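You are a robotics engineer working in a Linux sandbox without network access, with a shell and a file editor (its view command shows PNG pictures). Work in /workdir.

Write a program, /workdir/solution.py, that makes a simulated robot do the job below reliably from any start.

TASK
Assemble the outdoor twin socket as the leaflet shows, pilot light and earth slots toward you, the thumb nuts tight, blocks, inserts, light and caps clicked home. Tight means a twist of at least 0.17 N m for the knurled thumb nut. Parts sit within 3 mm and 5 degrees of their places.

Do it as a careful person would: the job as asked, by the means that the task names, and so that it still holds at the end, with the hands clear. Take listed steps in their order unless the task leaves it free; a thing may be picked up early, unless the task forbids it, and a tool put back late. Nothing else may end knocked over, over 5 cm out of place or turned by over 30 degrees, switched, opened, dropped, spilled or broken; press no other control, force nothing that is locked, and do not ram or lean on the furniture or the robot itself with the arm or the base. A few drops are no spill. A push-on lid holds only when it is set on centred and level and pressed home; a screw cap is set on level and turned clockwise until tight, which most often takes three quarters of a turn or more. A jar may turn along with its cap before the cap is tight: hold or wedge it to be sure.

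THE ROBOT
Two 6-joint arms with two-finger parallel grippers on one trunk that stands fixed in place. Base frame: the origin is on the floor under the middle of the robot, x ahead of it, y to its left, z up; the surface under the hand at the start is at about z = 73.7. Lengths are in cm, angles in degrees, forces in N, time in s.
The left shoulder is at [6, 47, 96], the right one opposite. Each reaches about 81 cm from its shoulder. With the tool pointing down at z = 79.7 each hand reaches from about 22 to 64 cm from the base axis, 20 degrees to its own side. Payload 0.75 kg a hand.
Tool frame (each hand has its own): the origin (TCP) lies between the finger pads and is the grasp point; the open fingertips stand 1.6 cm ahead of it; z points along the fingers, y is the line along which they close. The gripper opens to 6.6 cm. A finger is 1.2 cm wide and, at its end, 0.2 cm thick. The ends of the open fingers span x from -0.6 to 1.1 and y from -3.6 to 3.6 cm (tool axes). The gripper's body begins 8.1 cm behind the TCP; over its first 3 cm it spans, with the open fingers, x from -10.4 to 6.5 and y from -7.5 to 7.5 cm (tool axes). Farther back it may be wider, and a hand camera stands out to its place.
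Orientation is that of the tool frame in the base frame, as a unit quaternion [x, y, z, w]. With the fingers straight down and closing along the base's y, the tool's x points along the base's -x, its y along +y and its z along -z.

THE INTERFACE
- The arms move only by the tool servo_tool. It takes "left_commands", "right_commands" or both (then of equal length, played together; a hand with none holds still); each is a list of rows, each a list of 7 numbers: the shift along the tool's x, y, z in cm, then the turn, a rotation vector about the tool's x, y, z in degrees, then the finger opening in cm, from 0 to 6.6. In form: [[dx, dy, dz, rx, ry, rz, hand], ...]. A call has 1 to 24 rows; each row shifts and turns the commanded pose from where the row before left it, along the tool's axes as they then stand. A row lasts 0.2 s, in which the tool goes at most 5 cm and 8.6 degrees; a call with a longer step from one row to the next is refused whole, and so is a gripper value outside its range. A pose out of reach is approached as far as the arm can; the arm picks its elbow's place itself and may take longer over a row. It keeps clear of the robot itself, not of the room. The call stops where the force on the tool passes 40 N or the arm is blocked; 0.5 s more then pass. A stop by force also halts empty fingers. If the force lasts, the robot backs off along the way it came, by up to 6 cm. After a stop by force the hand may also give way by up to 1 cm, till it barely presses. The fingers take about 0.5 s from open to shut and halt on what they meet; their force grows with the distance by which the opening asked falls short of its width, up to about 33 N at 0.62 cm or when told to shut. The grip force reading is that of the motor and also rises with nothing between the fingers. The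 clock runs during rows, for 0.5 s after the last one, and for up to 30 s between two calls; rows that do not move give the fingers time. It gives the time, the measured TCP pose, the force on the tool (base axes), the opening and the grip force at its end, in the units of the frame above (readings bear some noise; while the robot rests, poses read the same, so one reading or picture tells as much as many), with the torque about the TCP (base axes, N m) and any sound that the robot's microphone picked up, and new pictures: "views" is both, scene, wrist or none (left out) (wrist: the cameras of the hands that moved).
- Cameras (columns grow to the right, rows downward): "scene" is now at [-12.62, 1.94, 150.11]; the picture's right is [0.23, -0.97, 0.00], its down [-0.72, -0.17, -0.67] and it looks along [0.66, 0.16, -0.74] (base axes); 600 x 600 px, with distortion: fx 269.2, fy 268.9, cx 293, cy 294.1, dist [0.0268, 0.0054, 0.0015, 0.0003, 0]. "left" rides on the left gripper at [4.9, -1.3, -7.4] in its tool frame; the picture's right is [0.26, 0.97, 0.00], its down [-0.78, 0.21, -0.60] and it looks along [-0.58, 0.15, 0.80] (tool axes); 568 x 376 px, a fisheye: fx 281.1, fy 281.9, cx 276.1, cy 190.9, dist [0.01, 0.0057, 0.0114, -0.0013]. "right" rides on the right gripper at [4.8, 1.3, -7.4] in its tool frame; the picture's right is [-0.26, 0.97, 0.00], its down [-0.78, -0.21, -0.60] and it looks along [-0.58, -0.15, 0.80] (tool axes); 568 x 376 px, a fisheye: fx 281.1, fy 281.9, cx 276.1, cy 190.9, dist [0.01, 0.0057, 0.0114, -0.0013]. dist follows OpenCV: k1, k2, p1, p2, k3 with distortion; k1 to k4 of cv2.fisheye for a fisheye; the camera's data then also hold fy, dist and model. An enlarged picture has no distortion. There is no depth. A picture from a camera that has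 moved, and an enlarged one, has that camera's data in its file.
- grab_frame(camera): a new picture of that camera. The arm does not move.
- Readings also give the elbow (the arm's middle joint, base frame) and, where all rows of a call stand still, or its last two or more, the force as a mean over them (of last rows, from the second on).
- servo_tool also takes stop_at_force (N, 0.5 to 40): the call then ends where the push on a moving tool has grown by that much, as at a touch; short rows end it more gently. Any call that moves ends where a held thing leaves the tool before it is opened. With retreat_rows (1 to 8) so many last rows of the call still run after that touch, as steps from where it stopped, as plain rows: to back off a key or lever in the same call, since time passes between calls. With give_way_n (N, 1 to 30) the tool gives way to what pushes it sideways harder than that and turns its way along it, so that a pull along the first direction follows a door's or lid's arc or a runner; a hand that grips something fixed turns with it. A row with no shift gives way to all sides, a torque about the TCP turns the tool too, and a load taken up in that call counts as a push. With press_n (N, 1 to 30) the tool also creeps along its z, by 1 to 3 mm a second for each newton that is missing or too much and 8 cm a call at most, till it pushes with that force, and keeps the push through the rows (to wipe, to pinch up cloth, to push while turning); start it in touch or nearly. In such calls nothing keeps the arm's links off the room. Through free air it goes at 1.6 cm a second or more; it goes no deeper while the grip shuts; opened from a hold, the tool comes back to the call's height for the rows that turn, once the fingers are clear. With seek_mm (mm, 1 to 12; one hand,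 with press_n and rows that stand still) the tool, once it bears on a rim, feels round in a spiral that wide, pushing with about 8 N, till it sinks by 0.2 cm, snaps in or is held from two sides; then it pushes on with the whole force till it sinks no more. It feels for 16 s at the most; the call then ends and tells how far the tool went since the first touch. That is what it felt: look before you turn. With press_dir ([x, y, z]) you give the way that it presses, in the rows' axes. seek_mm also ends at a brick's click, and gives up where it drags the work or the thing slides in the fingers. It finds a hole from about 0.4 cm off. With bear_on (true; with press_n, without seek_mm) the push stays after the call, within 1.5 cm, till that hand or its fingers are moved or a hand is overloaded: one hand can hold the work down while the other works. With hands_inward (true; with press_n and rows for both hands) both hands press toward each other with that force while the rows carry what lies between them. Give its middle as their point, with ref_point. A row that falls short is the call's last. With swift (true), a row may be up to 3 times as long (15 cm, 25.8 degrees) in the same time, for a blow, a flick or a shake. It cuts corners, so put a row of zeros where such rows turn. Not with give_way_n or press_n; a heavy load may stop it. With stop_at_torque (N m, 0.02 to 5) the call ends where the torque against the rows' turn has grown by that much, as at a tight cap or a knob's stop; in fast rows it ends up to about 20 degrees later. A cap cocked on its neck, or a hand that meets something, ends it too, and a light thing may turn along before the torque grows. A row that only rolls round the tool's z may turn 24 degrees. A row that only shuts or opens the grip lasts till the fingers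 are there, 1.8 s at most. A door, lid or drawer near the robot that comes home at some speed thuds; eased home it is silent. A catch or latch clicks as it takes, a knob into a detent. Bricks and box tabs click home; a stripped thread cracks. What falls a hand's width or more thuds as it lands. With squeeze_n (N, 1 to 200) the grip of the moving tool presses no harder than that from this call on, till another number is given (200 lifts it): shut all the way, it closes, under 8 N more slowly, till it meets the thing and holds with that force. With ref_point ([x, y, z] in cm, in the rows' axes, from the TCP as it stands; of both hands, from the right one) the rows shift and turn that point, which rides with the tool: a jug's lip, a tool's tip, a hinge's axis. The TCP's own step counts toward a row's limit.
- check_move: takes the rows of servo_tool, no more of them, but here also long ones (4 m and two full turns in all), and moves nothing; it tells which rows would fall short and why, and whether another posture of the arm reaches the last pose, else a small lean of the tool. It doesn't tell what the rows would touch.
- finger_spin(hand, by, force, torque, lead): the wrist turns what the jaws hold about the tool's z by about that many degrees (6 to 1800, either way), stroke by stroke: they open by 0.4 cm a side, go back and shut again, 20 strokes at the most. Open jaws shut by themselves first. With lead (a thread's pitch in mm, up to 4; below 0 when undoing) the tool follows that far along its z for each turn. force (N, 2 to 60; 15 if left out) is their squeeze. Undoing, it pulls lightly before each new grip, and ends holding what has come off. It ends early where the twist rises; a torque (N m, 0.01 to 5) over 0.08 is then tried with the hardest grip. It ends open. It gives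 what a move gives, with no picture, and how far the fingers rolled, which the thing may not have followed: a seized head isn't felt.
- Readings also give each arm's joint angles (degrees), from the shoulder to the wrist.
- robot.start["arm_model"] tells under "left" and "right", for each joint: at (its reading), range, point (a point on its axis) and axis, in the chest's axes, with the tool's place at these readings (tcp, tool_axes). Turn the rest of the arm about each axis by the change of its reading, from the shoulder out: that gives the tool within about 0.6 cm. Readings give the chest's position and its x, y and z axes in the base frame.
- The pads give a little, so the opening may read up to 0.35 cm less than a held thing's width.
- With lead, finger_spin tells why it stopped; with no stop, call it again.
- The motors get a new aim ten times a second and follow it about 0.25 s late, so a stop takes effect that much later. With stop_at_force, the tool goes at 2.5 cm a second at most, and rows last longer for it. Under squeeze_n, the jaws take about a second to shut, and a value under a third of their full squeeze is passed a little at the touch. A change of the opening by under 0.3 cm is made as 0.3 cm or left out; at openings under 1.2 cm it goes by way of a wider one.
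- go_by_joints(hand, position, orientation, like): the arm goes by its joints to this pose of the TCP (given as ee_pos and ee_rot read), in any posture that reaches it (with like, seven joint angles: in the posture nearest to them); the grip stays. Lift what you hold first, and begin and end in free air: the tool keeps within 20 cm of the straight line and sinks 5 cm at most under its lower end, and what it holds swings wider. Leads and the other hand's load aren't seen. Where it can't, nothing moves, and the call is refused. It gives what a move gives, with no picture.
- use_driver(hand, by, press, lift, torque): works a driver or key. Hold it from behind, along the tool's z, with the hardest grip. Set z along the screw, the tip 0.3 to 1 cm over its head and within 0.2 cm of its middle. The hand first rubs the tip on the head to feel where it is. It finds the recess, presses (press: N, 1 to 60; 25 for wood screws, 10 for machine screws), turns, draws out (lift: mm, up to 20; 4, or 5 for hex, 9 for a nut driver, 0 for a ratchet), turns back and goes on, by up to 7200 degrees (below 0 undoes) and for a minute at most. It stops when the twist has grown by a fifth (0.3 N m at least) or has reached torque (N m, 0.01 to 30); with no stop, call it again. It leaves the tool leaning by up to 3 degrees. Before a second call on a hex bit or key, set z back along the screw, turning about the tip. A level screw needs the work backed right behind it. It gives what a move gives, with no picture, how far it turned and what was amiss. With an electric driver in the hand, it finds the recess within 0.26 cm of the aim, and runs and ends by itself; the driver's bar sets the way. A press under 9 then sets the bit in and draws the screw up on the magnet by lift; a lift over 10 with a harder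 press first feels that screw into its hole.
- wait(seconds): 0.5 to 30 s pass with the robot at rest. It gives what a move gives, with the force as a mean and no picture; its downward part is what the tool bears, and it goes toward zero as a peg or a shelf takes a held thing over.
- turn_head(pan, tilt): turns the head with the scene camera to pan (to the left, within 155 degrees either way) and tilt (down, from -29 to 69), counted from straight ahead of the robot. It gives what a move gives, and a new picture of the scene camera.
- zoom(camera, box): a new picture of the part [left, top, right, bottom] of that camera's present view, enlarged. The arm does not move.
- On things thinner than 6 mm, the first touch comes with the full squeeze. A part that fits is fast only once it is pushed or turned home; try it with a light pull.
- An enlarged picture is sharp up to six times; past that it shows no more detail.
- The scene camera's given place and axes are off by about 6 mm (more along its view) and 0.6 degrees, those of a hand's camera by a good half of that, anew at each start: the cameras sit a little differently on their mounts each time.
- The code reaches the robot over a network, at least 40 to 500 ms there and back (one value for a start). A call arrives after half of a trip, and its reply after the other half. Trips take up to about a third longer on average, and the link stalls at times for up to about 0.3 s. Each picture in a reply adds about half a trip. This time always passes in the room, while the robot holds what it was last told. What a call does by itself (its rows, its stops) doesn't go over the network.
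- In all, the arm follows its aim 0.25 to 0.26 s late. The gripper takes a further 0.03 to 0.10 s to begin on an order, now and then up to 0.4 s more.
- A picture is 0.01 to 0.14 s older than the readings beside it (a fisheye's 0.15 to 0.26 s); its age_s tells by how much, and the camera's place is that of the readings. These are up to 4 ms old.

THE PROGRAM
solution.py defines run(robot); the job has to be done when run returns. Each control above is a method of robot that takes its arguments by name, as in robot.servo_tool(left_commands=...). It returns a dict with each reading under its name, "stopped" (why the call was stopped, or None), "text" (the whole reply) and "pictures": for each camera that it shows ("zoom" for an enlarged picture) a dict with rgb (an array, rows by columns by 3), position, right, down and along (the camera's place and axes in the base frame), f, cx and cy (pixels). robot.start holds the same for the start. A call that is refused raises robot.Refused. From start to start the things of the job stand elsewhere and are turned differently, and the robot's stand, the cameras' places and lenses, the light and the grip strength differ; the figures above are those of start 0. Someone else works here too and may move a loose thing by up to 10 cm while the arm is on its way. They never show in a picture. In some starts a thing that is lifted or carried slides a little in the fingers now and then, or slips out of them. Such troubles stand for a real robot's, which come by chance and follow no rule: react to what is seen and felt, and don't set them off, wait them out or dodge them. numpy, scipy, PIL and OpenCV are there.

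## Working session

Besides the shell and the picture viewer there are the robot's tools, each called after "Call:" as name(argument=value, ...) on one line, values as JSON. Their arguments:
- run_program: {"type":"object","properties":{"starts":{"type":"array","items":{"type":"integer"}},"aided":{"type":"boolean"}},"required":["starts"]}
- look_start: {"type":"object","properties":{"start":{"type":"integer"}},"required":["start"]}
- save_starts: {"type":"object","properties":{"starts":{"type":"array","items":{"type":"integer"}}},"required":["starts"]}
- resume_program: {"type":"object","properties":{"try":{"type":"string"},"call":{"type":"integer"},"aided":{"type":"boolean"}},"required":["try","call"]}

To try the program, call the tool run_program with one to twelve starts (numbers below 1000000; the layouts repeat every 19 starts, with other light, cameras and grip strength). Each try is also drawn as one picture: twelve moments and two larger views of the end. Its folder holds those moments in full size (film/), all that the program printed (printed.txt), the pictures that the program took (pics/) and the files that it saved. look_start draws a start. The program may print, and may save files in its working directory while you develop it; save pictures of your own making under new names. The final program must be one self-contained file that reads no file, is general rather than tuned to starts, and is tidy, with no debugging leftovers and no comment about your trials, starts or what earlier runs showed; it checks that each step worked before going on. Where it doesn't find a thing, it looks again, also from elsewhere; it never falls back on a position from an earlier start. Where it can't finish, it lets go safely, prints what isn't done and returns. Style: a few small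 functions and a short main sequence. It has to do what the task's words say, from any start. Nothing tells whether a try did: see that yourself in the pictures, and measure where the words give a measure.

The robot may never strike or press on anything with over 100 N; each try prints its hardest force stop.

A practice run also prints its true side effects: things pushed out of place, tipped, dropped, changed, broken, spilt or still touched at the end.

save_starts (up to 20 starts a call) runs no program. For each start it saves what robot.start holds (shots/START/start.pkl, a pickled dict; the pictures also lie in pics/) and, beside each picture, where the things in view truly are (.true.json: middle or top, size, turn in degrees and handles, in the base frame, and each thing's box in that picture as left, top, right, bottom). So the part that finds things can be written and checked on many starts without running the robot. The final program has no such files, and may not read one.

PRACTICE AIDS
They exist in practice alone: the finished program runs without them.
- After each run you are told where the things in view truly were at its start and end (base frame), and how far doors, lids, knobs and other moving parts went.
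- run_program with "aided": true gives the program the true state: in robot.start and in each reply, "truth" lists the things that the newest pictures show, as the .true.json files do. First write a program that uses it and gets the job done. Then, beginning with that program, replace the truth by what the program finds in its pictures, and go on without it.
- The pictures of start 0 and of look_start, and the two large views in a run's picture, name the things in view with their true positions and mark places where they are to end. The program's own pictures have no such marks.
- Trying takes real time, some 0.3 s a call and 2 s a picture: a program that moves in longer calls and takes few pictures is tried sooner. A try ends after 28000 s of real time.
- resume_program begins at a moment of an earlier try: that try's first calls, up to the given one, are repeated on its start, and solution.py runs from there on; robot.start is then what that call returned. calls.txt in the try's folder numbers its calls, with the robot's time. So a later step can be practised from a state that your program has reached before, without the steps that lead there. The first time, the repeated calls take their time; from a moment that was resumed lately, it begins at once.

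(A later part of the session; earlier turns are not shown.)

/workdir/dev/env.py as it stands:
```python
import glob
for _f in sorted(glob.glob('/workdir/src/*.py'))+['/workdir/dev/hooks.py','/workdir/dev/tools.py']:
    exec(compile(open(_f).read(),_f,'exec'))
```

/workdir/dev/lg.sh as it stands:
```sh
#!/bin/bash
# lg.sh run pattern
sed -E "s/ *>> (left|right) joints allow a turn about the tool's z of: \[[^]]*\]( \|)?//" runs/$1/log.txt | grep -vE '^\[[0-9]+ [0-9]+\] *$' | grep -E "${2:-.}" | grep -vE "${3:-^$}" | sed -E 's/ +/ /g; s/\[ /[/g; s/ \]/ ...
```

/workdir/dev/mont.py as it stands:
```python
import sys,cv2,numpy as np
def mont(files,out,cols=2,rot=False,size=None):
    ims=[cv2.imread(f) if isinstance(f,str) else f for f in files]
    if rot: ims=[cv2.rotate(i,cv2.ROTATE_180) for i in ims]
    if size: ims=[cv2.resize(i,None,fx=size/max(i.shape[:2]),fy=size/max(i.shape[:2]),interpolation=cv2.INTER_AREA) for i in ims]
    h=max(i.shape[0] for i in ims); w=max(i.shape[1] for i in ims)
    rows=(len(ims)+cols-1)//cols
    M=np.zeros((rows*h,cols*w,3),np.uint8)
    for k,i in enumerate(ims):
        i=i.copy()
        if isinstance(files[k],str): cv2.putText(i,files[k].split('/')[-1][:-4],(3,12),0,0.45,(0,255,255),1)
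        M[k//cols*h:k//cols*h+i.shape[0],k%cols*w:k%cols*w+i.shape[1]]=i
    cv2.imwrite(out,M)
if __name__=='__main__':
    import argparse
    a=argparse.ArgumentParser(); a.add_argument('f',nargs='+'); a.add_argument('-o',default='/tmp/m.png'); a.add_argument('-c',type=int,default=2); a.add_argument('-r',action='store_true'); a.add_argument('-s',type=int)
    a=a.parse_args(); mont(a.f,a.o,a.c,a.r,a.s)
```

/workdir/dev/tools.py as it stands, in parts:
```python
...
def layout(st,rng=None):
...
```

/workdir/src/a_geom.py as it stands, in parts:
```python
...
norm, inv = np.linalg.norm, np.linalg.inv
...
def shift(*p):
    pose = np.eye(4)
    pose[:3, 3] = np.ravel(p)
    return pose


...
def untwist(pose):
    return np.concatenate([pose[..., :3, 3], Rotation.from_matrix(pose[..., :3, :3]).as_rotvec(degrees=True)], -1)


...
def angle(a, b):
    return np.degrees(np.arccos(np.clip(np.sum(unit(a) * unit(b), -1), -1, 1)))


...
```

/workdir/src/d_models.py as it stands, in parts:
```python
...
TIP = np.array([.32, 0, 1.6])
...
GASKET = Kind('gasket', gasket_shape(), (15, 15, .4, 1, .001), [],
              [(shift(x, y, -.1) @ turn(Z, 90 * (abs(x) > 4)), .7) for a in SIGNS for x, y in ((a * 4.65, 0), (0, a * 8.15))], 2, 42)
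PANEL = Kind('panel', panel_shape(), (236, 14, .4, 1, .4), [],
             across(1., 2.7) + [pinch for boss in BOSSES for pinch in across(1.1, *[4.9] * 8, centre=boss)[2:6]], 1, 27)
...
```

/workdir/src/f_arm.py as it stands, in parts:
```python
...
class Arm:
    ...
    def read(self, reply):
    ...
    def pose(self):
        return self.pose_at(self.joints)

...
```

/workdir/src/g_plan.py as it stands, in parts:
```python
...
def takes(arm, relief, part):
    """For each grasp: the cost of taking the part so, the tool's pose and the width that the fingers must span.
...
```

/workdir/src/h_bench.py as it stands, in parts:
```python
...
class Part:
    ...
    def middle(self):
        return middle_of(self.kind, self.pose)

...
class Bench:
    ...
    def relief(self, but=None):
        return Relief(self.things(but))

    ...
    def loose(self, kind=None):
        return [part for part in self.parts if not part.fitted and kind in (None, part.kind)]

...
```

View /tmp/m.png

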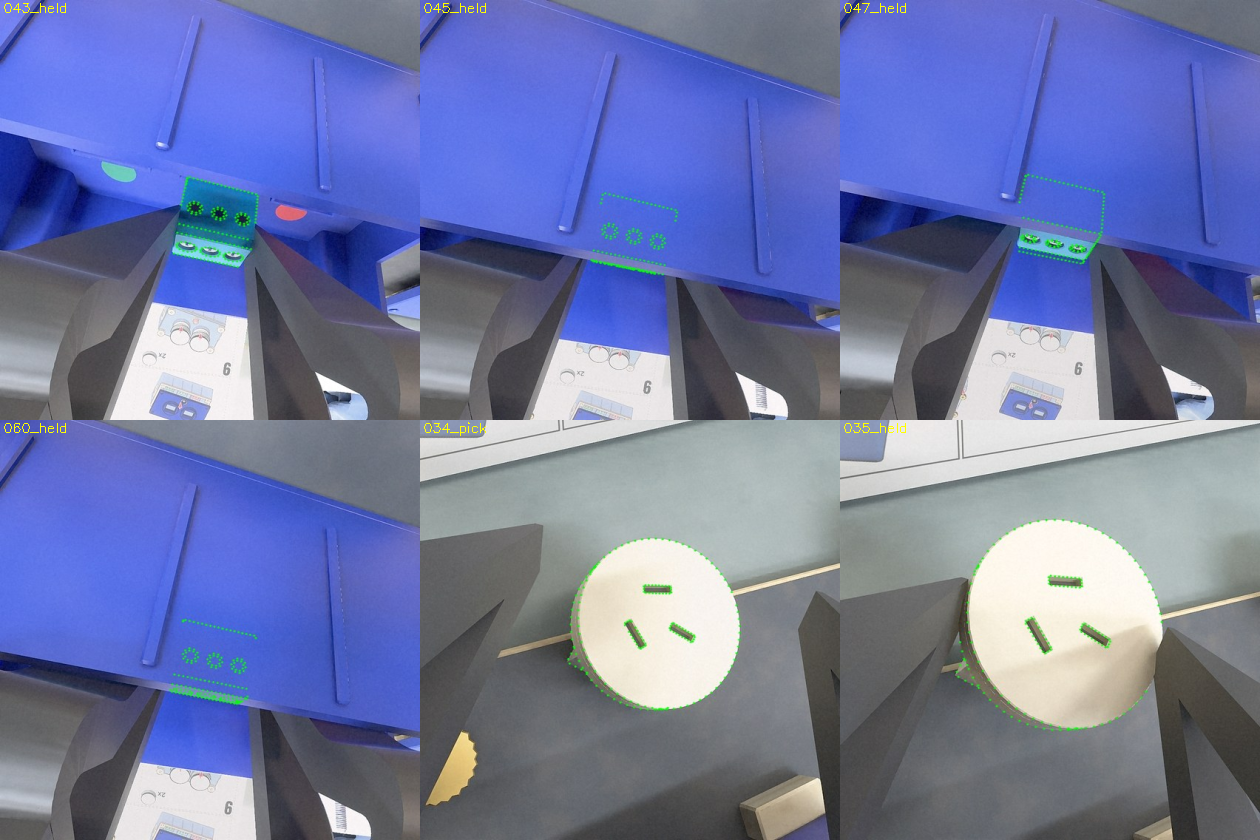

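```bash
cd /workdir && dev/lg.sh 021_start51 'SETBACK|STEP|found|plan|thud|arc |first stroke|peer' | awk -F'[][ ]' '$2>=420' | cut -c1-170 | head -70; echo; dev/lg.sh 021_start54 . 'settle|_box| X ramp|_fingers' | cut -c1-260 | head -70
```

```text
[448 955] SETBACK out of reach
[467 996] plan left cost 4.6 take 1.4 w 2.60 tilt 29 skew [-0. -0. -0.] [-62. 57. 56. 4. 39. -7.]
[483 1032] SETBACK the box has tipped
[500 1070] plan right cost 4.5 take 0.5 w 1.60 tilt 23 skew [0. 0. 0.] [47. 57. 54. 2. 95. 9.]
[523 1108] STEP 0 True
[526 1115] plan right cost 18.1 take 0.2 w 2.60 tilt 8 skew [0. -0. 0.] [38. 32. 104. -1. 57. 6.]
[545 1144] plan right cost 14.9 take 3.4 w 2.60 tilt 47 skew [0. 0. 0.] [50. 49. 83. -33. 90. 146.]
[565 1178] plan right cost 8.1 take 1.2 w 1.60 tilt 38 skew [-0. 0. -0.] [49. 44. 88. -30. 81. -36.]
[592 1227] STEP 1 True
[595 1235] plan right cost 16.8 take 6.4 w 2.60 tilt 53 skew [-0. -0. -0.] [65. 38. 115. -81. 58. 144.]
[614 1268] plan left cost 6.1 take 2.3 w 1.60 tilt 29 skew [0. 0. 0.] [-58. 61. 47. -20. 48. 41.]
[644 1327] STEP 2 True
[650 1345] plan right cost 9.7 take 0.4 w 3.20 tilt 9 skew [-0. -0. 0.] [46. 48. 68. -11. 71. -65.]
[670 1377] plan left cost 6.6 take 1.9 w 1.10 tilt 30 skew [-0. -0. -0.] [-62. 60. 48. 4. 44. -8.]
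[695 1428] STEP 3 True
[710 1456] #158_peer (11, -5, 0)
[714 1473] #159_peer (11, 6, 0)
[718 1487] #160_peer (-14, -42, 0)
[720 1492] #161_peer (-1, -42, 0)
[722 1498] #162_peer (12, -42, 0)
[724 1504] #163_peer (-14, -29, 0)
[726 1509] #164_peer (-1, -29, 0)
[728 1514] #165_peer (12, -29, 0)
[730 1520] #166_peer (-14, -16, 0)
[732 1524] found grommet [-1.46 -16.24 1.63] tilt 0 score 0.52
[732 1524] #167_peer (-1, -16, 0)
[734 1528] plan right cost 1.1 take 0.3 w 1.10 tilt 3 skew [0. -0. -0.] [37. 55. 54. -4. 77. -31.]
[754 1562] STEP 4 True
[759 1578] plan left cost 3.5 take 0.5 w 0.70 tilt 27 skew [-0. -0. -0.] [-48. 36. 99. 16. 70. 31.]
[783 1622] STEP 5 True
[785 1626] plan left cost 1.7 take 0.6 w 4.90 tilt 8 skew [0. -0. 0.] [-18. 39. 84. -9. 53. 52.]
[807 1662] STEP 6 True
[811 1677] plan right cost 13.4 take 0.2 w 2.20 tilt 12 skew [0. 0. -0.] [22. 55. 58. -0. 83. 9.]
[829 1706] plan left cost 10.4 take 1.6 w 2.20 tilt 30 skew [-0. -0. -0.] [-62. 59. 54. 5. 39. -8.]
[843 1744] >> heard: thud | stopped in row 13 (left hand): the held thing left the tool; the commanded pose is now the measured one
[843 1744] SETBACK stopped in row 13 (left hand): the held thing left the tool; the commanded pose is now the measured one
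[852 1757] plan left cost 19.2 take 8.0 w 2.20 tilt 44 skew [-0. 0. -0.] [-44. 19. 123. -94. 23. -82.]
[856 1769] SETBACK it is not where it was
[870 1796] found nut [-14.67 9.84 0.46] tilt 0 score 0.39
[870 1796] found nut [-22.79 -0.74 -0.06] tilt 58 score 0.23
[870 1796] #206_peer [-15.54 6.02 8.12]
[870 1796] SETBACK it is not where it was
[876 1806] plan left cost 4.4 take 0.8 w 2.20 tilt 11 skew [-0. 0. 0.] [-55. 33. 102. 9. 38. 145.]
[894 1850] first stroke 220 [-0.14 0.03 0.55 0.58 -0.26 150.66] [2.5 -3.5 -1.8] [0.07 0. 0.06]
[898 1855] arc left 315 tilt 15.66 [-44. 35. 82. -1. 50. -149. -48. 35. 83. 13. 49. 153.]
[919 1916] SETBACK the box has tipped
[927 1925] arc left 330 tilt 6.00 [-43. 42. 68. -3. 67. -164. -44. 42. 68. 1. 67. 163.]
[1025 2090] STEP 7 True
[1032 2102] #235_peer [-22.79 -0.74 -0.06]
[1044 2113] found nut [-1.34 -40.53 -0.35] tilt 0 score 0.46
[1044 2113] SETBACK it is not where it was
[1046 2126] plan right cost 9.6 take 1.2 w 2.20 tilt 40 skew [0. -0. 0.] [1. 53. 72. 29. 86. 40.]
[1069 2165] first stroke 40 [-0.07 0.13 0. 0.11 0.14 -29.74] [5.4 3.6 -1.7] [-0.01 0. 0.05]
[1073 2170] arc right 90 tilt 30.00 [31. 55. 48. 23. 62. -61. 46. 59. 40. -30. 69. 62.]
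[1216 2476] STEP 8 True
[1219 2482] plan right cost 11.9 take 0.2 w 2.20 tilt 11 skew [0. -0. -0.] [5. 49. 72. 4. 73. 25.]
[1239 2514] plan left cost 9.1 take 1.7 w 2.20 tilt 30 skew [-0. 0. 0.] [-59. 58. 54. -11. 40. 21.]
[1245 2534] SETBACK it is not where it was
[1254 2557] plan left cost 11.1 take 3.7 w 2.20 tilt 30 skew [-0. -0. -0.] [-59. 58. 55. -11. 40. 21.]
[1260 2577] SETBACK it is not where it was
[1269 2600] plan left cost 11.7 take 3.7 w 2.20 tilt 35 skew [0. 0. -0.] [-68. 61. 51. 32. 46. -59.]
[1279 2629] SETBACK it is not in the fingers
[1291 2658] plan left cost 10.2 take 2.8 w 2.20 tilt 30 skew [-0. 0. 0.] [-64. 60. 50. 16. 44. -30.]
[1297 2677] SETBACK it is not where it was
[1304 2698] plan right cost 11.9 take 0.2 w 2.20 tilt 12 skew [0. 0. -0.] [46. 49. 69. -7. 77. -22.]
[1324 2728] plan left cost 10.1 take 2.7 w 2.20 tilt 30 skew [0. -0. 0.] [-59. 58. 54. -12. 40. 21.]
[1330 2748] SETBACK it is not where it was
[1338 2769] plan left cost 11.5 take 3.5 w 2.20 tilt 35 skew [-0. -0. 0.] [-68. 61. 52. 31. 45. -56.]
[1344 2790] SETBACK it is not where it was
[1351 2810] plan left cost 11.8 take 4.4 w 2.20 tilt 30 skew [-0. -0. -0.] [-56. 62. 48. -23. 48. 46.]

[10 10] jig [49.64 2.62 75.07 -0.27 -0.05 1.7] 0.83 leaflet [22.4 -8. -1. 0. 0. -6.]
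[19 10] found red block [-17.31 -16.13 0.8] tilt 90 score 0.42
[19 10] found blue block [-14.2 -32.7 0.8] tilt 89 score 0.31
[19 10] found green block [-17.41 -21.55 0.81] tilt 90 score 0.39
[19 10] found nut [-1.75 -32.19 0.64] tilt 0 score 0.49
[19 10] found nut [-1.67 -13.14 0.65] tilt 0 score 0.49
[19 10] found nut [-8.87 -30.28 0.64] tilt 0 score 0.46
[19 10] found nut [11.82 -24.56 0.67] tilt 0 score 0.45
[19 10] found cap [-11.74 7.72 1.26] tilt 0 score 0.49
[19 10] found cap [10.19 -7.75 1.26] tilt 0 score 0.39
[19 10] found insert [-10.12 -39.68 0.73] tilt 0 score 0.49
[19 10] found insert [10.13 1.79 1.7] tilt 0 score 0.39
[19 10] found light [-3.96 -26.15 0.8] tilt 89 score 0.32
[19 10] found grommet [-5.58 -21.64 1.56] tilt 0 score 0.42
[19 10] found grommet [-14.2 -7.2 1.56] tilt 179 score 0.36
[38 76] calibrated left [48.17 3.13 75.08 0.05 0.16 1.64] [0.98 -0.04 0.14 -4.11 0.75 0.1] [-0.14 0.06 -0.27 -0.08 -0.03 0.24]
[58 117] calibrated right [48.78 3.73 75.27 -0. 0.01 1.53] [-1.17 -0.19 0.08 2.92 0.49 -0.33] [-0. 0.34 -0.36 -0.22 0.12 0.31]
[58 117] threatened [('cap', array([10.19, -7.75, 1.26]), np.float64(8.5)), ('insert', array([10.13, 1.79, 1.7]), np.float64(3.0))]
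[64 135] found insert [9.98 1.87 1.55] tilt 0 score 0.49
[64 135] #025_peer [10.13 1.79 1.7]
[64 135] SETBACK it is not where it was
[66 140] threatened [('cap', array([10.19, -7.75, 1.26]), np.float64(8.5)), ('insert', array([9.98, 1.87, 1.55]), np.float64(5.0))]
[69 147] #026_examine insert tilt 0 [0.49 0.89 0.29 0.63 0.27 0.61]
[69 147] plan left cost 4.8 take 2.8 w 4.60 tilt 29 skew [0. 0. -0.] [-45. 61. 45. 25. 49. -43.]
[73 156] #027_pick 0.85 222 [-0.06 0.01 -0.16 -0.17 0.28 -0.03]
[76 161] gripped 4.42 of 4.60 force 33.00 off [-0.12 -0. -0.03 -0. -0.2 -0.]
[78 163] #028_held 0.79 [-0.16 0.01 -0.15 0.03 0.05 0.1] w 4.42 
[78 163] place 19 24 1.95 [-11. -1. 0. 0. 0. -75.] [-49. 39. 91. -34. 31. 69.]
[82 171] #029_held 0.77 [0.01 -0. -0.01 -0.1 -0.06 -0.06] w 4.42 
[84 174] put [0.02 -0.11 0.05]
[87 178] threatened [('cap', array([10.19, -7.75, 1.26]), np.float64(8.5))]
[93 196] #030_examine cap tilt 0 [0.49 0.78 0.32 0.68 0.1 0.43]
[93 196] plan right cost 10.2 take 9.6 w 5.70 tilt 31 skew [21. 0. 2.] [39. 61. 50. 5. 37. -153.]
[96 200] #031_pick 0.78 195 [0.01 -0. 0.02 0.02 -0.11 0.14]
[99 205] gripped 0.00 of 5.70 force 25.80 off [0.02 0. -0.13 0. -0.15 0.]
[99 205] SETBACK it is not in the fingers
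[104 212] threatened []
[104 212] CHECKPOINT 0 blue block cpu 52
[107 220] #032_examine blue block tilt 90 [0.42 0.75 0.2 0.51 0.19 0.66]
[107 220] plan right cost 12.9 take 0.5 w 2.60 tilt 33 skew [0. -0. -0.] [34. 42. 91. -6. 79. -4.]
[111 226] #033_pick 0.80 211 [-0.02 0.05 0.01 0.23 1.19 0.11]
[114 231] gripped 2.50 of 2.60 force 33.70 off [0.04 -0. 0.01 0. 0.11 -0.]
[116 232] #034_held 0.83 [0. -0. -0.05 0.05 -2.43 0.14] w 2.50 
[116 232] place 79 2 12.41 [-14. -27. 0. 0. 0. 150.] [20. 49. 87. 34. 87. -150.]
[119 238] #035_held 0.76 [0.11 0.01 -0.01 -0.12 5.53 -0.01] w 2.50 
[121 240] put [0.03 0.08 -0.02]
[128 249] #036_examine blue block tilt 0 [0.48 0.77 0.35 0.7 0.28 0.61]
[128 249] plan right cost 5.8 take 0.3 w 2.60 tilt 9 skew [-0. 0. 0.] [35. 27. 110. 8. 47. 55.]
[131 256] #037_pick 0.76 213 [0.01 -0.02 -0.01 -0.41 0.35 -0.01]
[134 260] gripped 2.50 of 2.60 force 32.90 off [-0.08 -0. -0.01 0. -0.22 0.]
[136 262] #038_held 0.76 [-0.04 -0. -0.03 0.16 -0.09 -0.23] w 2.50 
[136 262] place 9 2 5.49 [-10. -13. 0. -0. -0. -150.] [48. 49. 67. -0. 72. 15.]
[140 268] #039_held 0.77 [-0.01 -0.01 0.03 -0. 0.07 0.09] w 2.50 
[142 271] put [0. -0.06 0.03]
[148 278] #040_examine blue block tilt 0 [0.42 0.73 0.3 0.66 0.2 0.56]
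[148 278] plan left cost 2.8 take 1.5 w 1.60 tilt 23 skew [0. 0. 0.] [-62. 60. 49. 6. 47. -3.]
[154 296] #041_pick 0.83 253 [0.08 0.02 0.09 0.07 -0.3 -0.06]
[157 301] gripped 1.50 of 1.60 force 33.40 off [0.04 0. 0.01 -0. -0.05 -0.]
[159 303] #042_held 0.85 [-0.03 0.01 -0.01 0.14 -0.21 -0.14] w 1.50 
[159 303] place 1 2 1.28 [0. 0. 0.41 0. 0. 180.] [-41. 53. 61. -19. 50. 60.]
[163 310] #043_held 0.70 [0.01 -0. -0.02 0.07 0.03 0.17] w 1.50 
[165 313] peck [-0.05 0.06 -0.57] [-0.57 -0.12 -0.3] [-2.2 3. 1.7]
[166 313] #045_held 0.67 [-0.1 0.02 0.14 0.4 -0.91 -0.05] w 1.50 
[166 313] seen [0.01 0.11 -0.65 0.35 -0.49 -0.49] -0.63
[168 317] push 6 [0.04 -0.2 0.44] [-1.5 2.2 10.6] 1.50
[169 318] >> heard: snap
[169 318] push 11 [0.04 -0.15 0.3] [-0.8 0.6 17.3] 1.50
[174 323] #048_inspect blue block 0.73 216 0.12 [0.19 -0.22 -0.23 -0.06 -3.56 0.5]
[174 323] STEP 0 True
[174 323] CHECKPOINT 1 red block cpu 62
```

```bash
cd /workdir && sed -E "s/ *>> (left|right) joints allow a turn about the tool's z of: \[[^]]*\]( \|)?//" runs/021_start54/log.txt | grep -vE '^\[[0-9]+ [0-9]+\] *$' | awk -F'[][ ]' '$2>=174 && $2<=225' | grep -v _box | sed -E 's/ +/ /g' | cut -c1-420 | head -40; echo;  dev/lg.sh 021_start51 . 'settle|_box| X ramp|_fingers' | awk -F'[][ ]' '($2>=829 && $2<=845) || ($2>=1236 && $2<=1262)' | cut -c1-200; echo; dev/lg.sh 021_start40 . '_box| X ramp|_fingers' | awk -F'[][ ]' '($2>=172 && $2<=235)' | cut -c1-150
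```

```text
[174 323] #048_inspect blue block 0.73 216 0.12 [ 0.19 -0.22 -0.23 -0.06 -3.56 0.5 ]
[174 323] STEP 0 True
[174 323] CHECKPOINT 1 red block cpu 62
[180 340] #049_examine red block tilt 89 [0.42 0.7 0.18 0.77 0.17 0.45]
[180 340] plan right cost 25.8 take 6.1 w 2.60 tilt 41 skew [-0. 0. 0.] [ 72. 33. 117. -75. 42. 134.]
[183 347] #050_pick 0.87 237 [ 0.04 -0.08 0.03 0.01 -0.02 -0.18]
[183 347] settle [ 0.07 -0.45 1.86] [-0.11 -3.07 0.51 2.79 1.64 -4.08]
[184 349] settle [-0.09 -0.01 -0.06] [ 0.15 0.1 -0.02 0.12 0.15 0.02]
[184 349] settle [-0.09 -0.02 1.54] [ 0.15 -2.55 0.29 2.54 0.93 -3.26]
[185 350] settle [ 0.13 -0.11 0.09] [-0.18 -0.13 0.04 0.02 0.12 -0.16]
[186 352] gripped 2.50 of 2.60 force 33.00 off [-0.16 -0. 0.02 0. -0.1 0. ]
[188 353] #051_held 0.76 [-0.02 -0.01 0. 0.19 -0.04 -0.07] w 2.50 
[188 353] place 80 2 19.64 [-14. -27. 0. 0. 0. 180.] [29. 54. 74. 16. 97. 21.]
[192 360] #052_held 0.79 [ 0.03 0.01 -0.04 -0.22 0.33 -0.02] w 2.50 
[192 360] settle [-0.18 0.06 1.26] [-0.12 -1.29 0.34 0.68 1.57 0.47]
[193 362] settle [-0.11 0.26 0.06] [ 0.34 0.25 -0.44 0.2 0.47 0.37]
[194 363] put [-0.09 0.18 0.03]
[201 372] #053_examine red block tilt 0 [0.48 0.76 0.31 0.65 0.16 0.43]
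[201 372] plan right cost 16.0 take 3.4 w 1.60 tilt 47 skew [ 0. -0. -0.] [ 55. 49. 84. -30. 88. 153.]
[205 380] #054_pick 0.73 254 [-0.02 -0.09 -0.01 0.28 0.17 0.25]
[205 380] settle [ 0.01 -0.08 1.9 ] [-0.16 -2.47 0.39 0.12 1.77 -1.34]
[206 382] settle [ 0.1 0.04 -0.06] [-0.15 0.39 -0.61 0.12 0.38 0.06]
[206 382] settle [0.09 0.04 1.54] [-0.15 -1.69 -0.18 0.13 1.85 -0.7 ]
[207 383] settle [ 0.03 -0.05 -0.02] [-0.09 0.16 -0.18 0.02 0.22 -0. ]
[208 385] gripped 1.50 of 1.60 force 33.20 off [-0.02 0. 0.05 0. -0.17 0. ]
[210 386] #055_held 0.68 [ 0.02 0.01 -0.08 0.53 -0.08 -0.77] w 1.50 
[210 386] place 0 2 12.54 [0. 4.4 0.41 0. 0. 0. ] [ 44. 69. 39. 47. 48. -75.]
[214 396] #056_held 0.71 [-0. -0.01 0.04 -0.81 0.27 0.77] w 1.50 
[214 396] settle [-0.35 -0.2 0.75] [-0.04 -0.39 -1.29 -2.06 2.7 3.77]
[215 398] settle [ 0.08 -0.04 0.2 ] [-0.05 -0.09 -0.29 -0.37 0.3 0.37]
[216 399] peck [-0.07 -0.12 -0.59] [0.03 0.2 0.39] [-4. -3. 3.5]
[217 399] #058_held 0.62 [-0.1 -0.02 0.1 0.85 -1.34 -0.35] w 1.50 
[217 399] seen [-0.01 0.06 -0.58 1.4 -0.6 -0.08] -0.54
[219 403] >> right hand out of reach, approached as far as the arm can: row 2 (row 2: joint 2 at its end (1 is at the shoulder); short by 1.1 cm and 1.0 degrees)
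[219 403] SETBACK out of reach
[224 411] #060_held 0.74 [-0.01 0.01 0. -0.35 -1.52 -0.13] w 1.50 
[224 411] settle [-0.3 0.12 1.41] [-0.11 -0.97 -0.31 0.63 2.86 0.41]
[225 413] settle [-0.13 -0.09 -0.08] [-0.03 0.14 0.09 -0.08 0.15 0.01]

[829 1706] #199_examine nut tilt 0 [0.27 0.55 0.12 0.46 0.06 0.29]
[829 1706] plan left cost 10.4 take 1.6 w 2.20 tilt 30 skew [-0. -0. -0.] [-62. 59. 54. 5. 39. -8.]
[835 1727] #200_pick 0.61 105 [0.02 -0.08 -0.09 0.01 0.19 -0.19]
[838 1732] gripped 2.05 of 2.20 force 33.40 off [0.07 0. 0.04 -0. 0.15 -0.]
[840 1734] #201_held 0.51 [0.15 -0.01 -0.28 0.08 2.53 -0.04] w 2.05 
[840 1734] place 88 24 9.38 [-14.99 10. 0. 0. 0. 120.] [-65. 35. 105. 49. 42. -107.]
[843 1744] >> heard: thud | stopped in row 13 (left hand): the held thing left the tool; the commanded pose is now the measured one
[843 1744] SETBACK stopped in row 13 (left hand): the held thing left the tool; the commanded pose is now the measured one
[1239 2514] #297_examine nut tilt 0 [0.24 0.52 0.08 0.32 0.06 0.29]
[1239 2514] plan left cost 9.1 take 1.7 w 2.20 tilt 30 skew [-0. 0. 0.] [-59. 58. 54. -11. 40. 21.]
[1245 2534] #298_pick 0.36 104 [0.04 -1.73 0.75 -15.4 7.5 0.05]
[1245 2534] SETBACK it is not where it was
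[1254 2557] #299_examine nut tilt 0 [0.25 0.53 0.09 0.33 0.09 0.41]
[1254 2557] plan left cost 11.1 take 3.7 w 2.20 tilt 30 skew [-0. -0. -0.] [-59. 58. 55. -11. 40. 21.]
[1260 2577] #300_pick 0.25 105 [0.18 -1.19 0.28 -0.03 0.09 -1.42]
[1260 2577] SETBACK it is not where it was

[172 377] #052_inspect red block 0.78 218 0.26 [-0.01 0.01 -0.02 0.49 0.34 -0.48]
[172 377] STEP 1 True
[172 377] CHECKPOINT 2 green block cpu 55
[179 397] #053_examine green block tilt 0 [0.51 0.79 0.31 0.65 0.14 0.38]
[179 397] plan left cost 10.6 take 3.6 w 1.60 tilt 41 skew [-0. -0. -0.] [-56. 60. 55. -45. 39. -108.]
[185 417] #054_pick 0.91 176 [-0.01 -0.36 -0.43 -5.67 0.66 -0.05]
[185 417] settle [-0.1 0.35 2.1] [-1.04 -2.32 -3.11 14.81 4.29 -14.15]
[186 420] settle [0.11 0.04 0.1] [0.07 -0.06 -0.18 0.52 0.13 -0.25]
[186 420] settle [0.13 0.04 1.7] [0.09 -1.98 0.36 2.07 0.9 -2.16]
[187 422] settle [-0.06 0.14 -0.23] [0.06 0.05 0.32 -0.24 -0.02 0.14]
[188 423] settle [-0.02 -0.06 -0.1] [-0.11 0.08 0.03 -0.03 -0.33 0.14]
[189 425] gripped 1.50 of 1.60 force 31.00 off [-0.04 0. 0.11 0. -0.02 0.]
[191 427] #055_held 0.79 [0.09 0.12 0.29 -1.55 6.63 -1.92] w 1.50 
[191 427] place 0 2 6.98 [0. -4.4 0.41 0. 0. 0.] [-39. 66. 39. -36. 58. -104.]
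[195 435] #056_held 0.84 [-0.01 0. 0.06 0.14 1.82 -0.08] w 1.50 
[195 435] settle [-0.19 -0.47 1.5] [0.04 -1.68 1.21 -1.84 -0.08 1.08]
[196 438] settle [-0.14 -0.1 0.02] [0. -0.02 0.13 -0.52 0.1 0.48]
[196 438] SETBACK it has turned in the fingers
[202 453] #058_held 0.74 [-0.06 0. 0.09 -0.11 0.03 0.] w 1.50 
[202 453] settle [0.06 0.01 1.43] [-0.1 -1.46 -0.03 0.27 1.38 0.75]
[203 456] settle [0.07 -0.01 0.23] [-0.01 -0.2 -0.05 0.17 0.18 0.15]
[204 457] put [0.03 -0. -0.23]
[211 469] #059_examine green block tilt 0 [0.51 0.81 0.31 0.64 0.15 0.43]
[211 469] plan left cost 8.9 take 2.1 w 1.60 tilt 42 skew [-0. -0. -0.] [-30. 46. 86. -50. 64. -52.]
[214 477] #060_pick 0.90 175 [0.14 0.33 -0.39 5.44 -1.7 0.22]
[214 477] settle [0.04 0.08 2.24] [-1.38 -5.27 2.06 4.26 -2.36 -4.01]
[215 480] settle [-0.03 -0.02 -0.02] [-0.06 -0.1 0.19 -0.03 -0.23 -0.01]
[215 480] settle [0.01 -0.04 1.58] [-0.06 -2.14 0.51 0.5 0.84 -1.46]
[216 481] settle [0.21 -0.22 1.05] [-0.06 -1.2 -0.01 -0.1 0.41 -1.26]
[217 483] settle [0.32 -0.21 1.09] [0.04 -1.02 -0.35 -0.12 0.69 -1.06]
[218 484] settle [0.42 -0.25 1.01] [0.01 -0.95 -0.44 -0.13 0.41 -0.86]
[219 486] settle [0.44 -0.25 1.] [-0. -0.95 -0.44 -0.13 0.32 -0.46]
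[220 487] settle [0.46 -0.25 0.98] [0.01 -0.93 -0.46 -0.13 0.29 -0.06]
[221 489] SETBACK the hand does not get there
[227 500] #061_examine green block tilt 0 [0.48 0.82 0.29 0.65 0.25 0.58]
[227 500] plan left cost 9.3 take 2.5 w 1.60 tilt 41 skew [-0. 0. -0.] [-63. 54. 68. 35. 82. 53.]
[231 509] #062_pick 0.68 219 [-0.08 0.02 -0.05 -0.19 0.2 -0.64]
[231 509] settle [-0.03 0.31 1.79] [0.29 -1.93 0.05 -0.46 2.05 1.3]
[232 512] settle [0.05 0.1 -0.09] [0.06 0.28 -0.22 0.12 0.27 0.]
[232 512] settle [0.05 0.1 1.51] [0.07 -1.59 0.07 -0.02 1.52 0.97]
[233 513] settle [0.06 0.09 0.1] [0.04 -0.04 0.02 0.23 0.2 0.17]
[234 515] gripped 1.51 of 1.60 force 30.90 off [0.15 0. 0. 0. 0.29 0.]
```

```bash
cd /workdir && S=runs/021_start51/snaps; T=runs/021_start40/snaps; U=runs/021_start54/snaps; python dev/mont.py $S/200_pick.jpg $S/201_held.jpg $S/298_pick.jpg $S/300_pick.jpg $T/054_pick.jpg $T/060_pick.jpg $T/055_held.jpg $U/031_pick.jpg -c 4 -s 340
```

```text
(no output)
```

View /tmp/m.png

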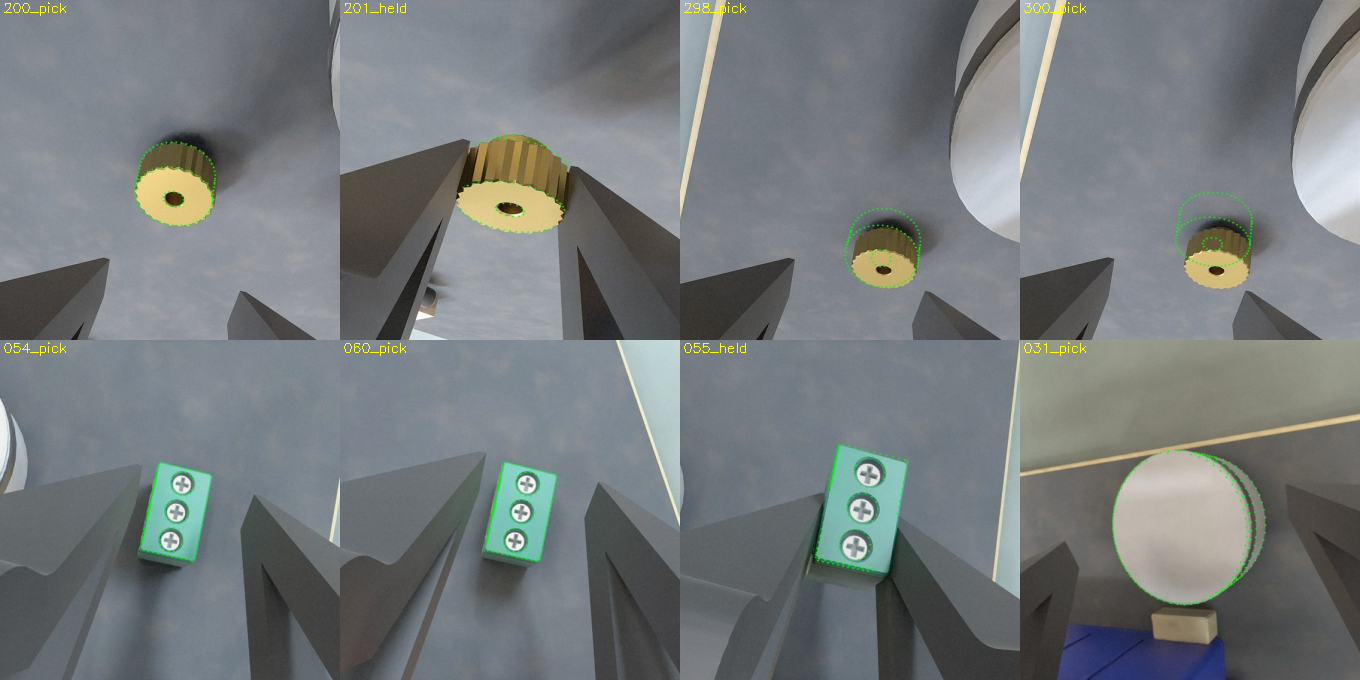

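```bash
cd /workdir && cat dev/t_plan.py && sed -n 1,200p dev/tools.py | grep -nE '^def |"""' && sed -n '/^def layout/,$p' dev/tools.py && nproc
```

```text
exec(open('/workdir/dev/env.py').read())
def log(*a): pass
seed=int(sys.argv[1])
class Hold(Hold):
    def __init__(s,b,part,plan):
        global line,total
        k=part.kind; s.bench,s.arm,s.part,s.width,s.grasp=b,plan.arm,part,k.widths[plan.index],k.grasps[plan.index]
        take=takes(s.arm,b.relief(part),part)[0][plan.index]; line+=s.arm.side[0]; total+=1
        if take>5.5: line+='(take %.0f t%d)'%(take,angle(-Z,(part.pose@plan.tool)[:3,2]))
    def put_down(s,pose):
        global line
        c=s.costs_at(pose[None])[0]; s.part.pose=pose
        if c>5.5 and s.part.kind is not NUT: line+='(put %.0f t%d)'%(c,angle(-Z,(pose@s.grasp)[:3,2]))
Bench.confirm=lambda s,p:0
def recover(b,why):
    global line; line+='!'
for st in map(int,sys.argv[2:]):
    b=layout(st,np.random.default_rng(seed*100+st) if seed else None); line='clear:'; total=0; t0=time.time()
    clear_the_back(b)
    for step in STEPS:
        k=step.kind; part=b.nearest(k,step.goal); line+=' '+k.name[:2]+':'
        try:
            if np.isinf(take_cost(b,part)): line+='N'; set_aside(b,sorted(b.loose(),key=lambda o:norm(o.middle-part.middle))[1])
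            h,g=fetch(b,part,step.goal@k.twins); h.put_down(g)
        except Setback: line+='NOWAY%s'%part.middle.round()
        part.pose,part.fitted=step.goal,True
    print(st,total,'%.0fs'%(time.time()-t0),line,flush=True)
5:def cam_pose(c):
7:def draw(v,items,scale=1,gamma=.7,crop=None):
17:def fit_dims(make,par,obs,fixed=(),iters=6,reach0=5,cov=None,sig=.3):
18:    """obs: list of [view,pose]; joint fit of dims and poses"""
35:def sheet(ims,cols,s=None,name='/tmp/m.png'):
40:def ortho(v,T,xr,yr,ppc=60,gamma=.55,grid=1):
41:    """picture warped onto the plane z=0 of frame T"""
50:def frame(o,x,y):
52:def fit_all(make,par,views,sig,iters=8,reach0=8,quiet=False):
53:    """make(par,i)->(shape,pose) ; par dict of floats; sig dict (missing: fixed)"""
69:def things(r):
71:def true_jig(tr):
75:def survey(st): return pickle.load(open(glob.glob(f'/workdir/runs/00[67]_start{st}/survey.pkl')[0],'rb'))
77:def is_kind(t,k): return all(w in t['name'] for w in k.name.split())
78:def plot(series,w=420,h=260,title='',lines=False,xl=None,yl=None):
93:def truth(st):
100:def fake_bench(st):
107:def layout(st,rng=None):
def layout(st,rng=None):
    J,lf,P=pickle.load(open('/workdir/dev/layouts_raw.pkl','rb'))[st]
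    b=Bench.__new__(Bench); b.robot=Dummy(st); b.arms=[Arm(b.robot,s) for s in ('left','right')]; b.jig=J; b.leaflet=lf; b.box=np.eye(4); b.refuted=[]; b.hold=None
    for a in b.arms: a.base=inv(J); a.joints=a.rest.copy()
    b.parts=[Part(PANEL,shift(5,24,1.2)),Part(GASKET,shift(-10,24,1.2))]
    for n,c,tilt,yaw,h,p in P:
        k=next(k for k in KIT if k.name==n)
        if p is None or (tilt==0 and p[2,2]<0) or k is LIGHT: p=laid(k,turn(Z,yaw+90*(k is not LIGHT))@turn(Y,tilt if p is None or k is not LIGHT else 90*np.sign(p[:3,2]@turn(Z,yaw)[:3,0])),np.r_[c[:2],ground(c)])
        elif tilt<45 and p[2,2]<0: p=p@shift(k.middle)@turn(Y,180)@shift(-k.middle)
        if rng is not None and tilt in (0,90): m=middle_of(k,p); p=shift(m)@turn(Z,rng.uniform(0,360))@shift(-m)@p
        b.parts.append(Part(k,p))
    return b
2
```

```bash
cd /workdir && cat > dev/t_far.py <<'E'
exec(open('/workdir/dev/env.py').read())
def log(*a): pass
for st in map(int,sys.argv[1:]):
    b=layout(st); line=''
    for p in b.loose():
        if p.middle[0]>4 and p.kind not in(PANEL,GASKET):
            r=b.relief(p); res=[takes(a,r,p) for a in b.arms]; w=np.argmin([x[0].min() for x in res]); c,t,s=res[w]; i=c.argmin()
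            if c[i]>4: line+=' | %s %s %s %.1f t%d skew %s'%(p.kind.name,p.middle[:2].round(1),'LR'[w],c[i],angle(-Z,t[i][:3,2]),untwist(inv(p.pose@p.kind.grasps[i]@shift(TIP))@t[i]@shift(TIP)).round(1)[2:])
    print(st,untwist(b.jig)[[0,1,2,5]].round(),line,flush=True)
E
(python dev/t_far.py 0 1 2 3 4 5 6 7 8 9 > /tmp/a.txt & python dev/t_far.py 10 11 12 13 14 15 16 17 18 > /tmp/b.txt; wait); cat /tmp/a.txt /tmp/b.txt | sed -E 's/ +/ /g; s/\[ /[/g; s/ \]/]/g'
```

```text
0 [46. 17. 75. 3.] 
1 [47. 6. 75. 5.] 
2 [51. 1. 76. -7.] 
3 [49. 4. 76. -7.] | grommet [10.5 1.2] L 6.3 t30 skew [-0. 0. -0. 0.]
4 [48. 6. 75. 5.] | grommet [8.6 -3.8] L 10.1 t30 skew [-0.5 12.5 0. -6.4]
5 [48. 4. 74. -1.] | insert [9.3 1.] L 5.4 t30 skew [-0. 0. -0. -0.]
6 [44. 4. 74. -1.] 
7 [50. 6. 76. -2.] | insert [13. -0.] L 4.5 t42 skew [-0. -0. 0. 0.]
8 [49. 4. 75. 3.] | cap [11. -4.1] L 10.6 t37 skew [-0.4 7.2 0. -13.9]
9 [49. 6. 75. 3.] 
10 [49. 8. 74. -4.] | insert [11.5 -4.6] L 4.2 t36 skew [0. 0. -0. 0.]
11 [52. 4. 76. -2.] | nut [14.8 -19.5] R 4.1 t36 skew [0. 0. -0. -0.]
12 [47. 4. 75. 2.] | insert [10.7 -3.4] L 5.6 t36 skew [-0. 5.7 0. -4.1]
13 [50. 1. 76. 4.] | nut [11.1 3.] L 8.4 t32 skew [-0.2 12.1 -0. -7.] | insert [12.8 -3.3] R 10.6 t48 skew [-0.4 -0. 0. 0.]
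14 [50. 3. 74. 1.] | insert [9.2 -9.2] R 4.0 t42 skew [0. -0. -0. -0.] | cap [12.6 3.9] L 7.4 t36 skew [-0.4 -0. -0. -0.]
15 [49. 0. 76. -7.] 
16 [49. 4. 75. 2.] | cap [10.1 -7.7] R 9.0 t32 skew [-0.4 -12.1 -0. 7.]
17 [48. 1. 76. 3.] 
18 [50. 3. 74. -2.] | grommet [12. -6.8] R 6.8 t39 skew [0. -10.7 -0. 13.2]
```

```bash
cd /workdir && for s in 42 46 51; do echo == $s; dev/lg.sh 021_start$s 'X |arc ' | sed -E 's/ P \[[^]]*\] [-0-9.]+//' | cut -c1-150 | awk '!/ramp/ || NR%2==0' | head -24; done
```

```text
== 42
[466 815] arc left 330 tilt 18.00 [-40. 28. 98. -8. 35. -161. -45. 28. 98. 10. 36. 152.]
[505 915] X stopped T [-4.02 7.66 0.9] 139.0 0 0 [-0.02 -0.03 -0.3] 0.28 2.06 31.80
[514 927] X undone T [-4.02 7.66 0.8] -162.0 0 0 [-0.1 -0.04 -0.1] 0.13 2.03 31.50
[516 928] X ramp T [-4.02 7.66 0.8] -166.0 0 0 [-0.18 -0.02 0.09] -0.03 2.03 32.30
[520 931] X ramp T [-4.02 7.66 0.8] -172.0 0 0 [-0.18 -0.03 0.08] -0.02 2.03 32.30
[524 933] X ramp T [-4.02 7.66 0.8] -179.0 0 0 [-0.19 -0.04 0.11] -0.05 2.03 32.10
[528 935] X ramp T [-4.02 7.66 0.8] 174.0 0 0 [-0.09 0.05 0.08] -0.05 2.03 31.60
[532 937] X ramp T [-4.02 7.66 0.8] 168.0 0 0 [-0.09 -0.08 0.11] -0.09 2.03 32.10
[536 940] X ramp T [-4.02 7.66 0.8] 161.0 0 0 [-0.17 0.01 0.14] -0.09 2.03 32.20
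[540 942] X ramp T [-4.02 7.66 0.8] 155.0 0 0 [0.13 -0.03 0.17] -0.20 2.03 31.90
[544 944] X ramp T [-4.15 7.59 0.8] 148.0 0 0 [-0.07 -0.07 0.21] -0.20 2.03 31.80
[548 946] X ramp T [-4.15 7.59 0.8] 142.0 0 0 [0.19 -0.07 0.28] -0.32 2.06 31.50
[559 962] X slow T [-4.15 7.59 0.8] 134.0 0 0 [0.03 -0.06 0.1] -0.07 2.06 31.40
[561 964] X fast T [-4.05 7.58 0.8] 132.0 0 0 [-0.18 -0.12 0.32] -0.24 2.06 32.40
[570 977] X deep slow T [-4.15 7.69 0.8] 132.0 0 0 [0.02 -0.04 0.13] -0.11 2.06 32.20
[572 978] X deep faster T [-4.15 7.69 0.8] 130.0 0 0 [-0.1 -0.06 0.34] -0.29 2.06 31.80
[601 1022] arc right 105 tilt 42.00 [34. 60. 47. 40. 58. 98. 57. 62. 42. -46. 62. -100.]
[621 1046] arc right 75 tilt 42.73 [35. 58. 50. 41. 52. -68. 52. 56. 52. -35. 48. 60.]
[667 1122] arc right 105 tilt 42.00 [34. 60. 46. 38. 59. 100. 57. 63. 41. -46. 64. -101.]
[681 1146] arc right 105 tilt 42.00 [34. 60. 46. 39. 59. 99. 57. 63. 41. -46. 64. -101.]
[694 1166] arc right 105 tilt 42.00 [34. 60. 47. 39. 59. 99. 57. 63. 41. -46. 64. -101.]
[707 1185] arc right 105 tilt 42.00 [34. 59. 47. 39. 58. 99. 58. 63. 41. -46. 64. -100.]
== 46
[533 881] arc left 330 tilt 12.00 [-41. 30. 88. -7. 49. -162. -44. 30. 88. 1. 49. 160.]
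[577 989] X stopped T [-4.11 7.63 0.9] -117.0 0 0 [0.02 -0.03 -0.26] 0.25 2.04 30.90
[588 1003] X undone T [-4.11 7.63 0.9] -58.0 0 0 [0.21 0.05 -0.1] 0.05 2.10 30.50
[590 1004] X ramp T [-4.11 7.63 0.9] -62.0 0 0 [-0.19 -0.12 0.08] -0.03 2.10 31.10
[594 1007] X ramp T [-4.11 7.63 0.9] -69.0 0 0 [-0.09 -0.04 0.06] -0.04 2.10 31.00
[598 1009] X ramp T [-4.11 7.63 0.9] -76.0 0 0 [-0.09 -0.03 0.09] -0.07 2.10 31.20
[602 1011] X ramp T [-4.11 7.63 0.9] -83.0 0 0 [0.09 -0.09 0.1] -0.12 2.10 30.90
[606 1013] X ramp T [-4.11 7.63 0.9] -90.0 0 0 [-0.15 0.01 0.1] -0.07 2.10 30.70
[610 1016] X ramp T [-4.11 7.63 0.9] -97.0 0 0 [-0.05 -0.1 0.07] -0.06 2.10 31.20
[614 1018] X ramp T [-4.11 7.63 0.9] -104.0 0 0 [0.04 -0.13 0.1] -0.11 2.10 31.00
[618 1020] X ramp T [-4.11 7.63 0.9] -112.0 0 0 [-0.09 0.04 0.21] -0.19 2.10 31.20
[622 1022] X ramp T [-4.11 7.63 0.9] -117.0 0 0 [-0.06 -0.03 0.21] -0.20 2.10 30.90
[633 1038] X slow T [-4.01 7.62 0.9] -127.0 0 0 [-0.06 -0.08 0.33] -0.30 2.06 30.90
[635 1040] X fast T [-4.01 7.62 0.9] -133.0 0 0 [-0.07 -0.06 0.31] -0.28 2.10 31.30
[644 1053] X deep slow T [-4.11 7.63 0.9] -134.0 0 0 [-0.04 -0.01 0.23] -0.22 2.06 30.80
[646 1054] X deep faster T [-4.11 7.63 0.9] -135.0 0 0 [0. 0. 0.23] -0.22 2.10 30.90
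[678 1102] arc right 105 tilt 42.00 [31. 55. 53. 44. 59. 102. 55. 57. 48. -44. 64. -93.]
[692 1120] arc right 105 tilt 42.00 [32. 55. 53. 44. 59. 103. 55. 58. 47. -44. 65. -93.]
[711 1146] arc right 75 tilt 41.09 [32. 53. 57. 42. 53. 119. 51. 52. 55. -33. 53. -112.]
== 51
[898 1855] arc left 315 tilt 15.66 [-44. 35. 82. -1. 50. -149. -48. 35. 83. 13. 49. 153.]
[927 1925] arc left 330 tilt 6.00 [-43. 42. 68. -3. 67. -164. -44. 42. 68. 1. 67. 163.]
[952 1994] X stopped T [-4.08 7.6 0.9] -133.0 0 0 [0.02 -0.01 -0.28] 0.28 2.05 32.70
[962 2012] X undone T [-4.08 7.6 0.9] -73.0 0 0 [0.12 0.09 -0.07] 0.05 2.05 33.10
[966 2016] X ramp T [-4.08 7.6 0.9] -80.0 0 0 [0.14 0. 0.06] -0.08 2.05 32.70
[970 2019] X ramp T [-4.08 7.6 0.9] -87.0 0 0 [-0.19 -0.02 0.04] -0.01 2.05 33.00
[974 2023] X ramp T [-4.08 7.6 0.9] -93.0 0 0 [-0.19 -0.02 0.09] -0.06 2.05 33.30
[978 2026] X ramp T [-3.98 7.6 0.9] -100.0 0 0 [-0.18 -0.03 0.1] -0.07 2.05 32.70
[982 2030] X ramp T [-3.98 7.6 0.9] -106.0 0 0 [-0.19 0.06 0.09] -0.05 2.05 32.60
[986 2034] X ramp T [-4.08 7.6 1.3] -113.0 2 2 [-0.01 -0.08 0.11] -0.12 2.05 33.20
[990 2038] X ramp T [-3.98 7.6 2.] -118.0 4 4 [0.09 -0.07 0.16] -0.18 2.05 33.00
[994 2041] X ramp T [-3.99 7.5 2.1] -124.0 5 5 [0.04 -0.04 0.21] -0.22 2.05 33.10
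[998 2045] X ramp T [-3.99 7.5 2.1] -129.0 4 4 [-0.03 0.01 0.3] -0.29 2.05 32.50
[1009 2065] X slow T [-4.08 7.6 0.9] -134.0 0 0 [0. -0.01 0.01] -0.01 0.00 22.40
[1011 2067] X fast T [-4.08 7.6 0.9] -134.0 0 0 [-0.02 0.01 -0.06] 0.06 0.00 22.50
[1020 2083] X deep slow T [-4.11 7.63 0.9] -134.0 0 0 [-0.02 -0.06 0.] 0.01 0.00 25.80
[1022 2085] X deep faster T [-4.11 7.63 0.9] -134.0 0 0 [0.01 -0.03 0.03] -0.03 0.00 25.80
[1073 2170] arc right 90 tilt 30.00 [31. 55. 48. 23. 62. -61. 46. 59. 40. -30. 69. 62.]
[1200 2449] X stopped T [4.21 -7.63 0.9] 38.0 0 [-4.11 7.53 0.9] -134.0 0 0 [0.08 -0.12 -0.08] 0.13 2.05 32.60
[1211 2469] X slow T [4.21 -7.63 0.9] 32.0 0 [-4.11 7.53 0.9] -134.0 0 0 [0.04 0.07 0.15] -0.10 2.05 33.10
[1213 2471] X fast T [4.11 -7.63 0.9] 28.0 0 [-4.11 7.63 0.9] -135.0 0 0 [0.05 0. 0.28] -0.22 2.08 33.00
```

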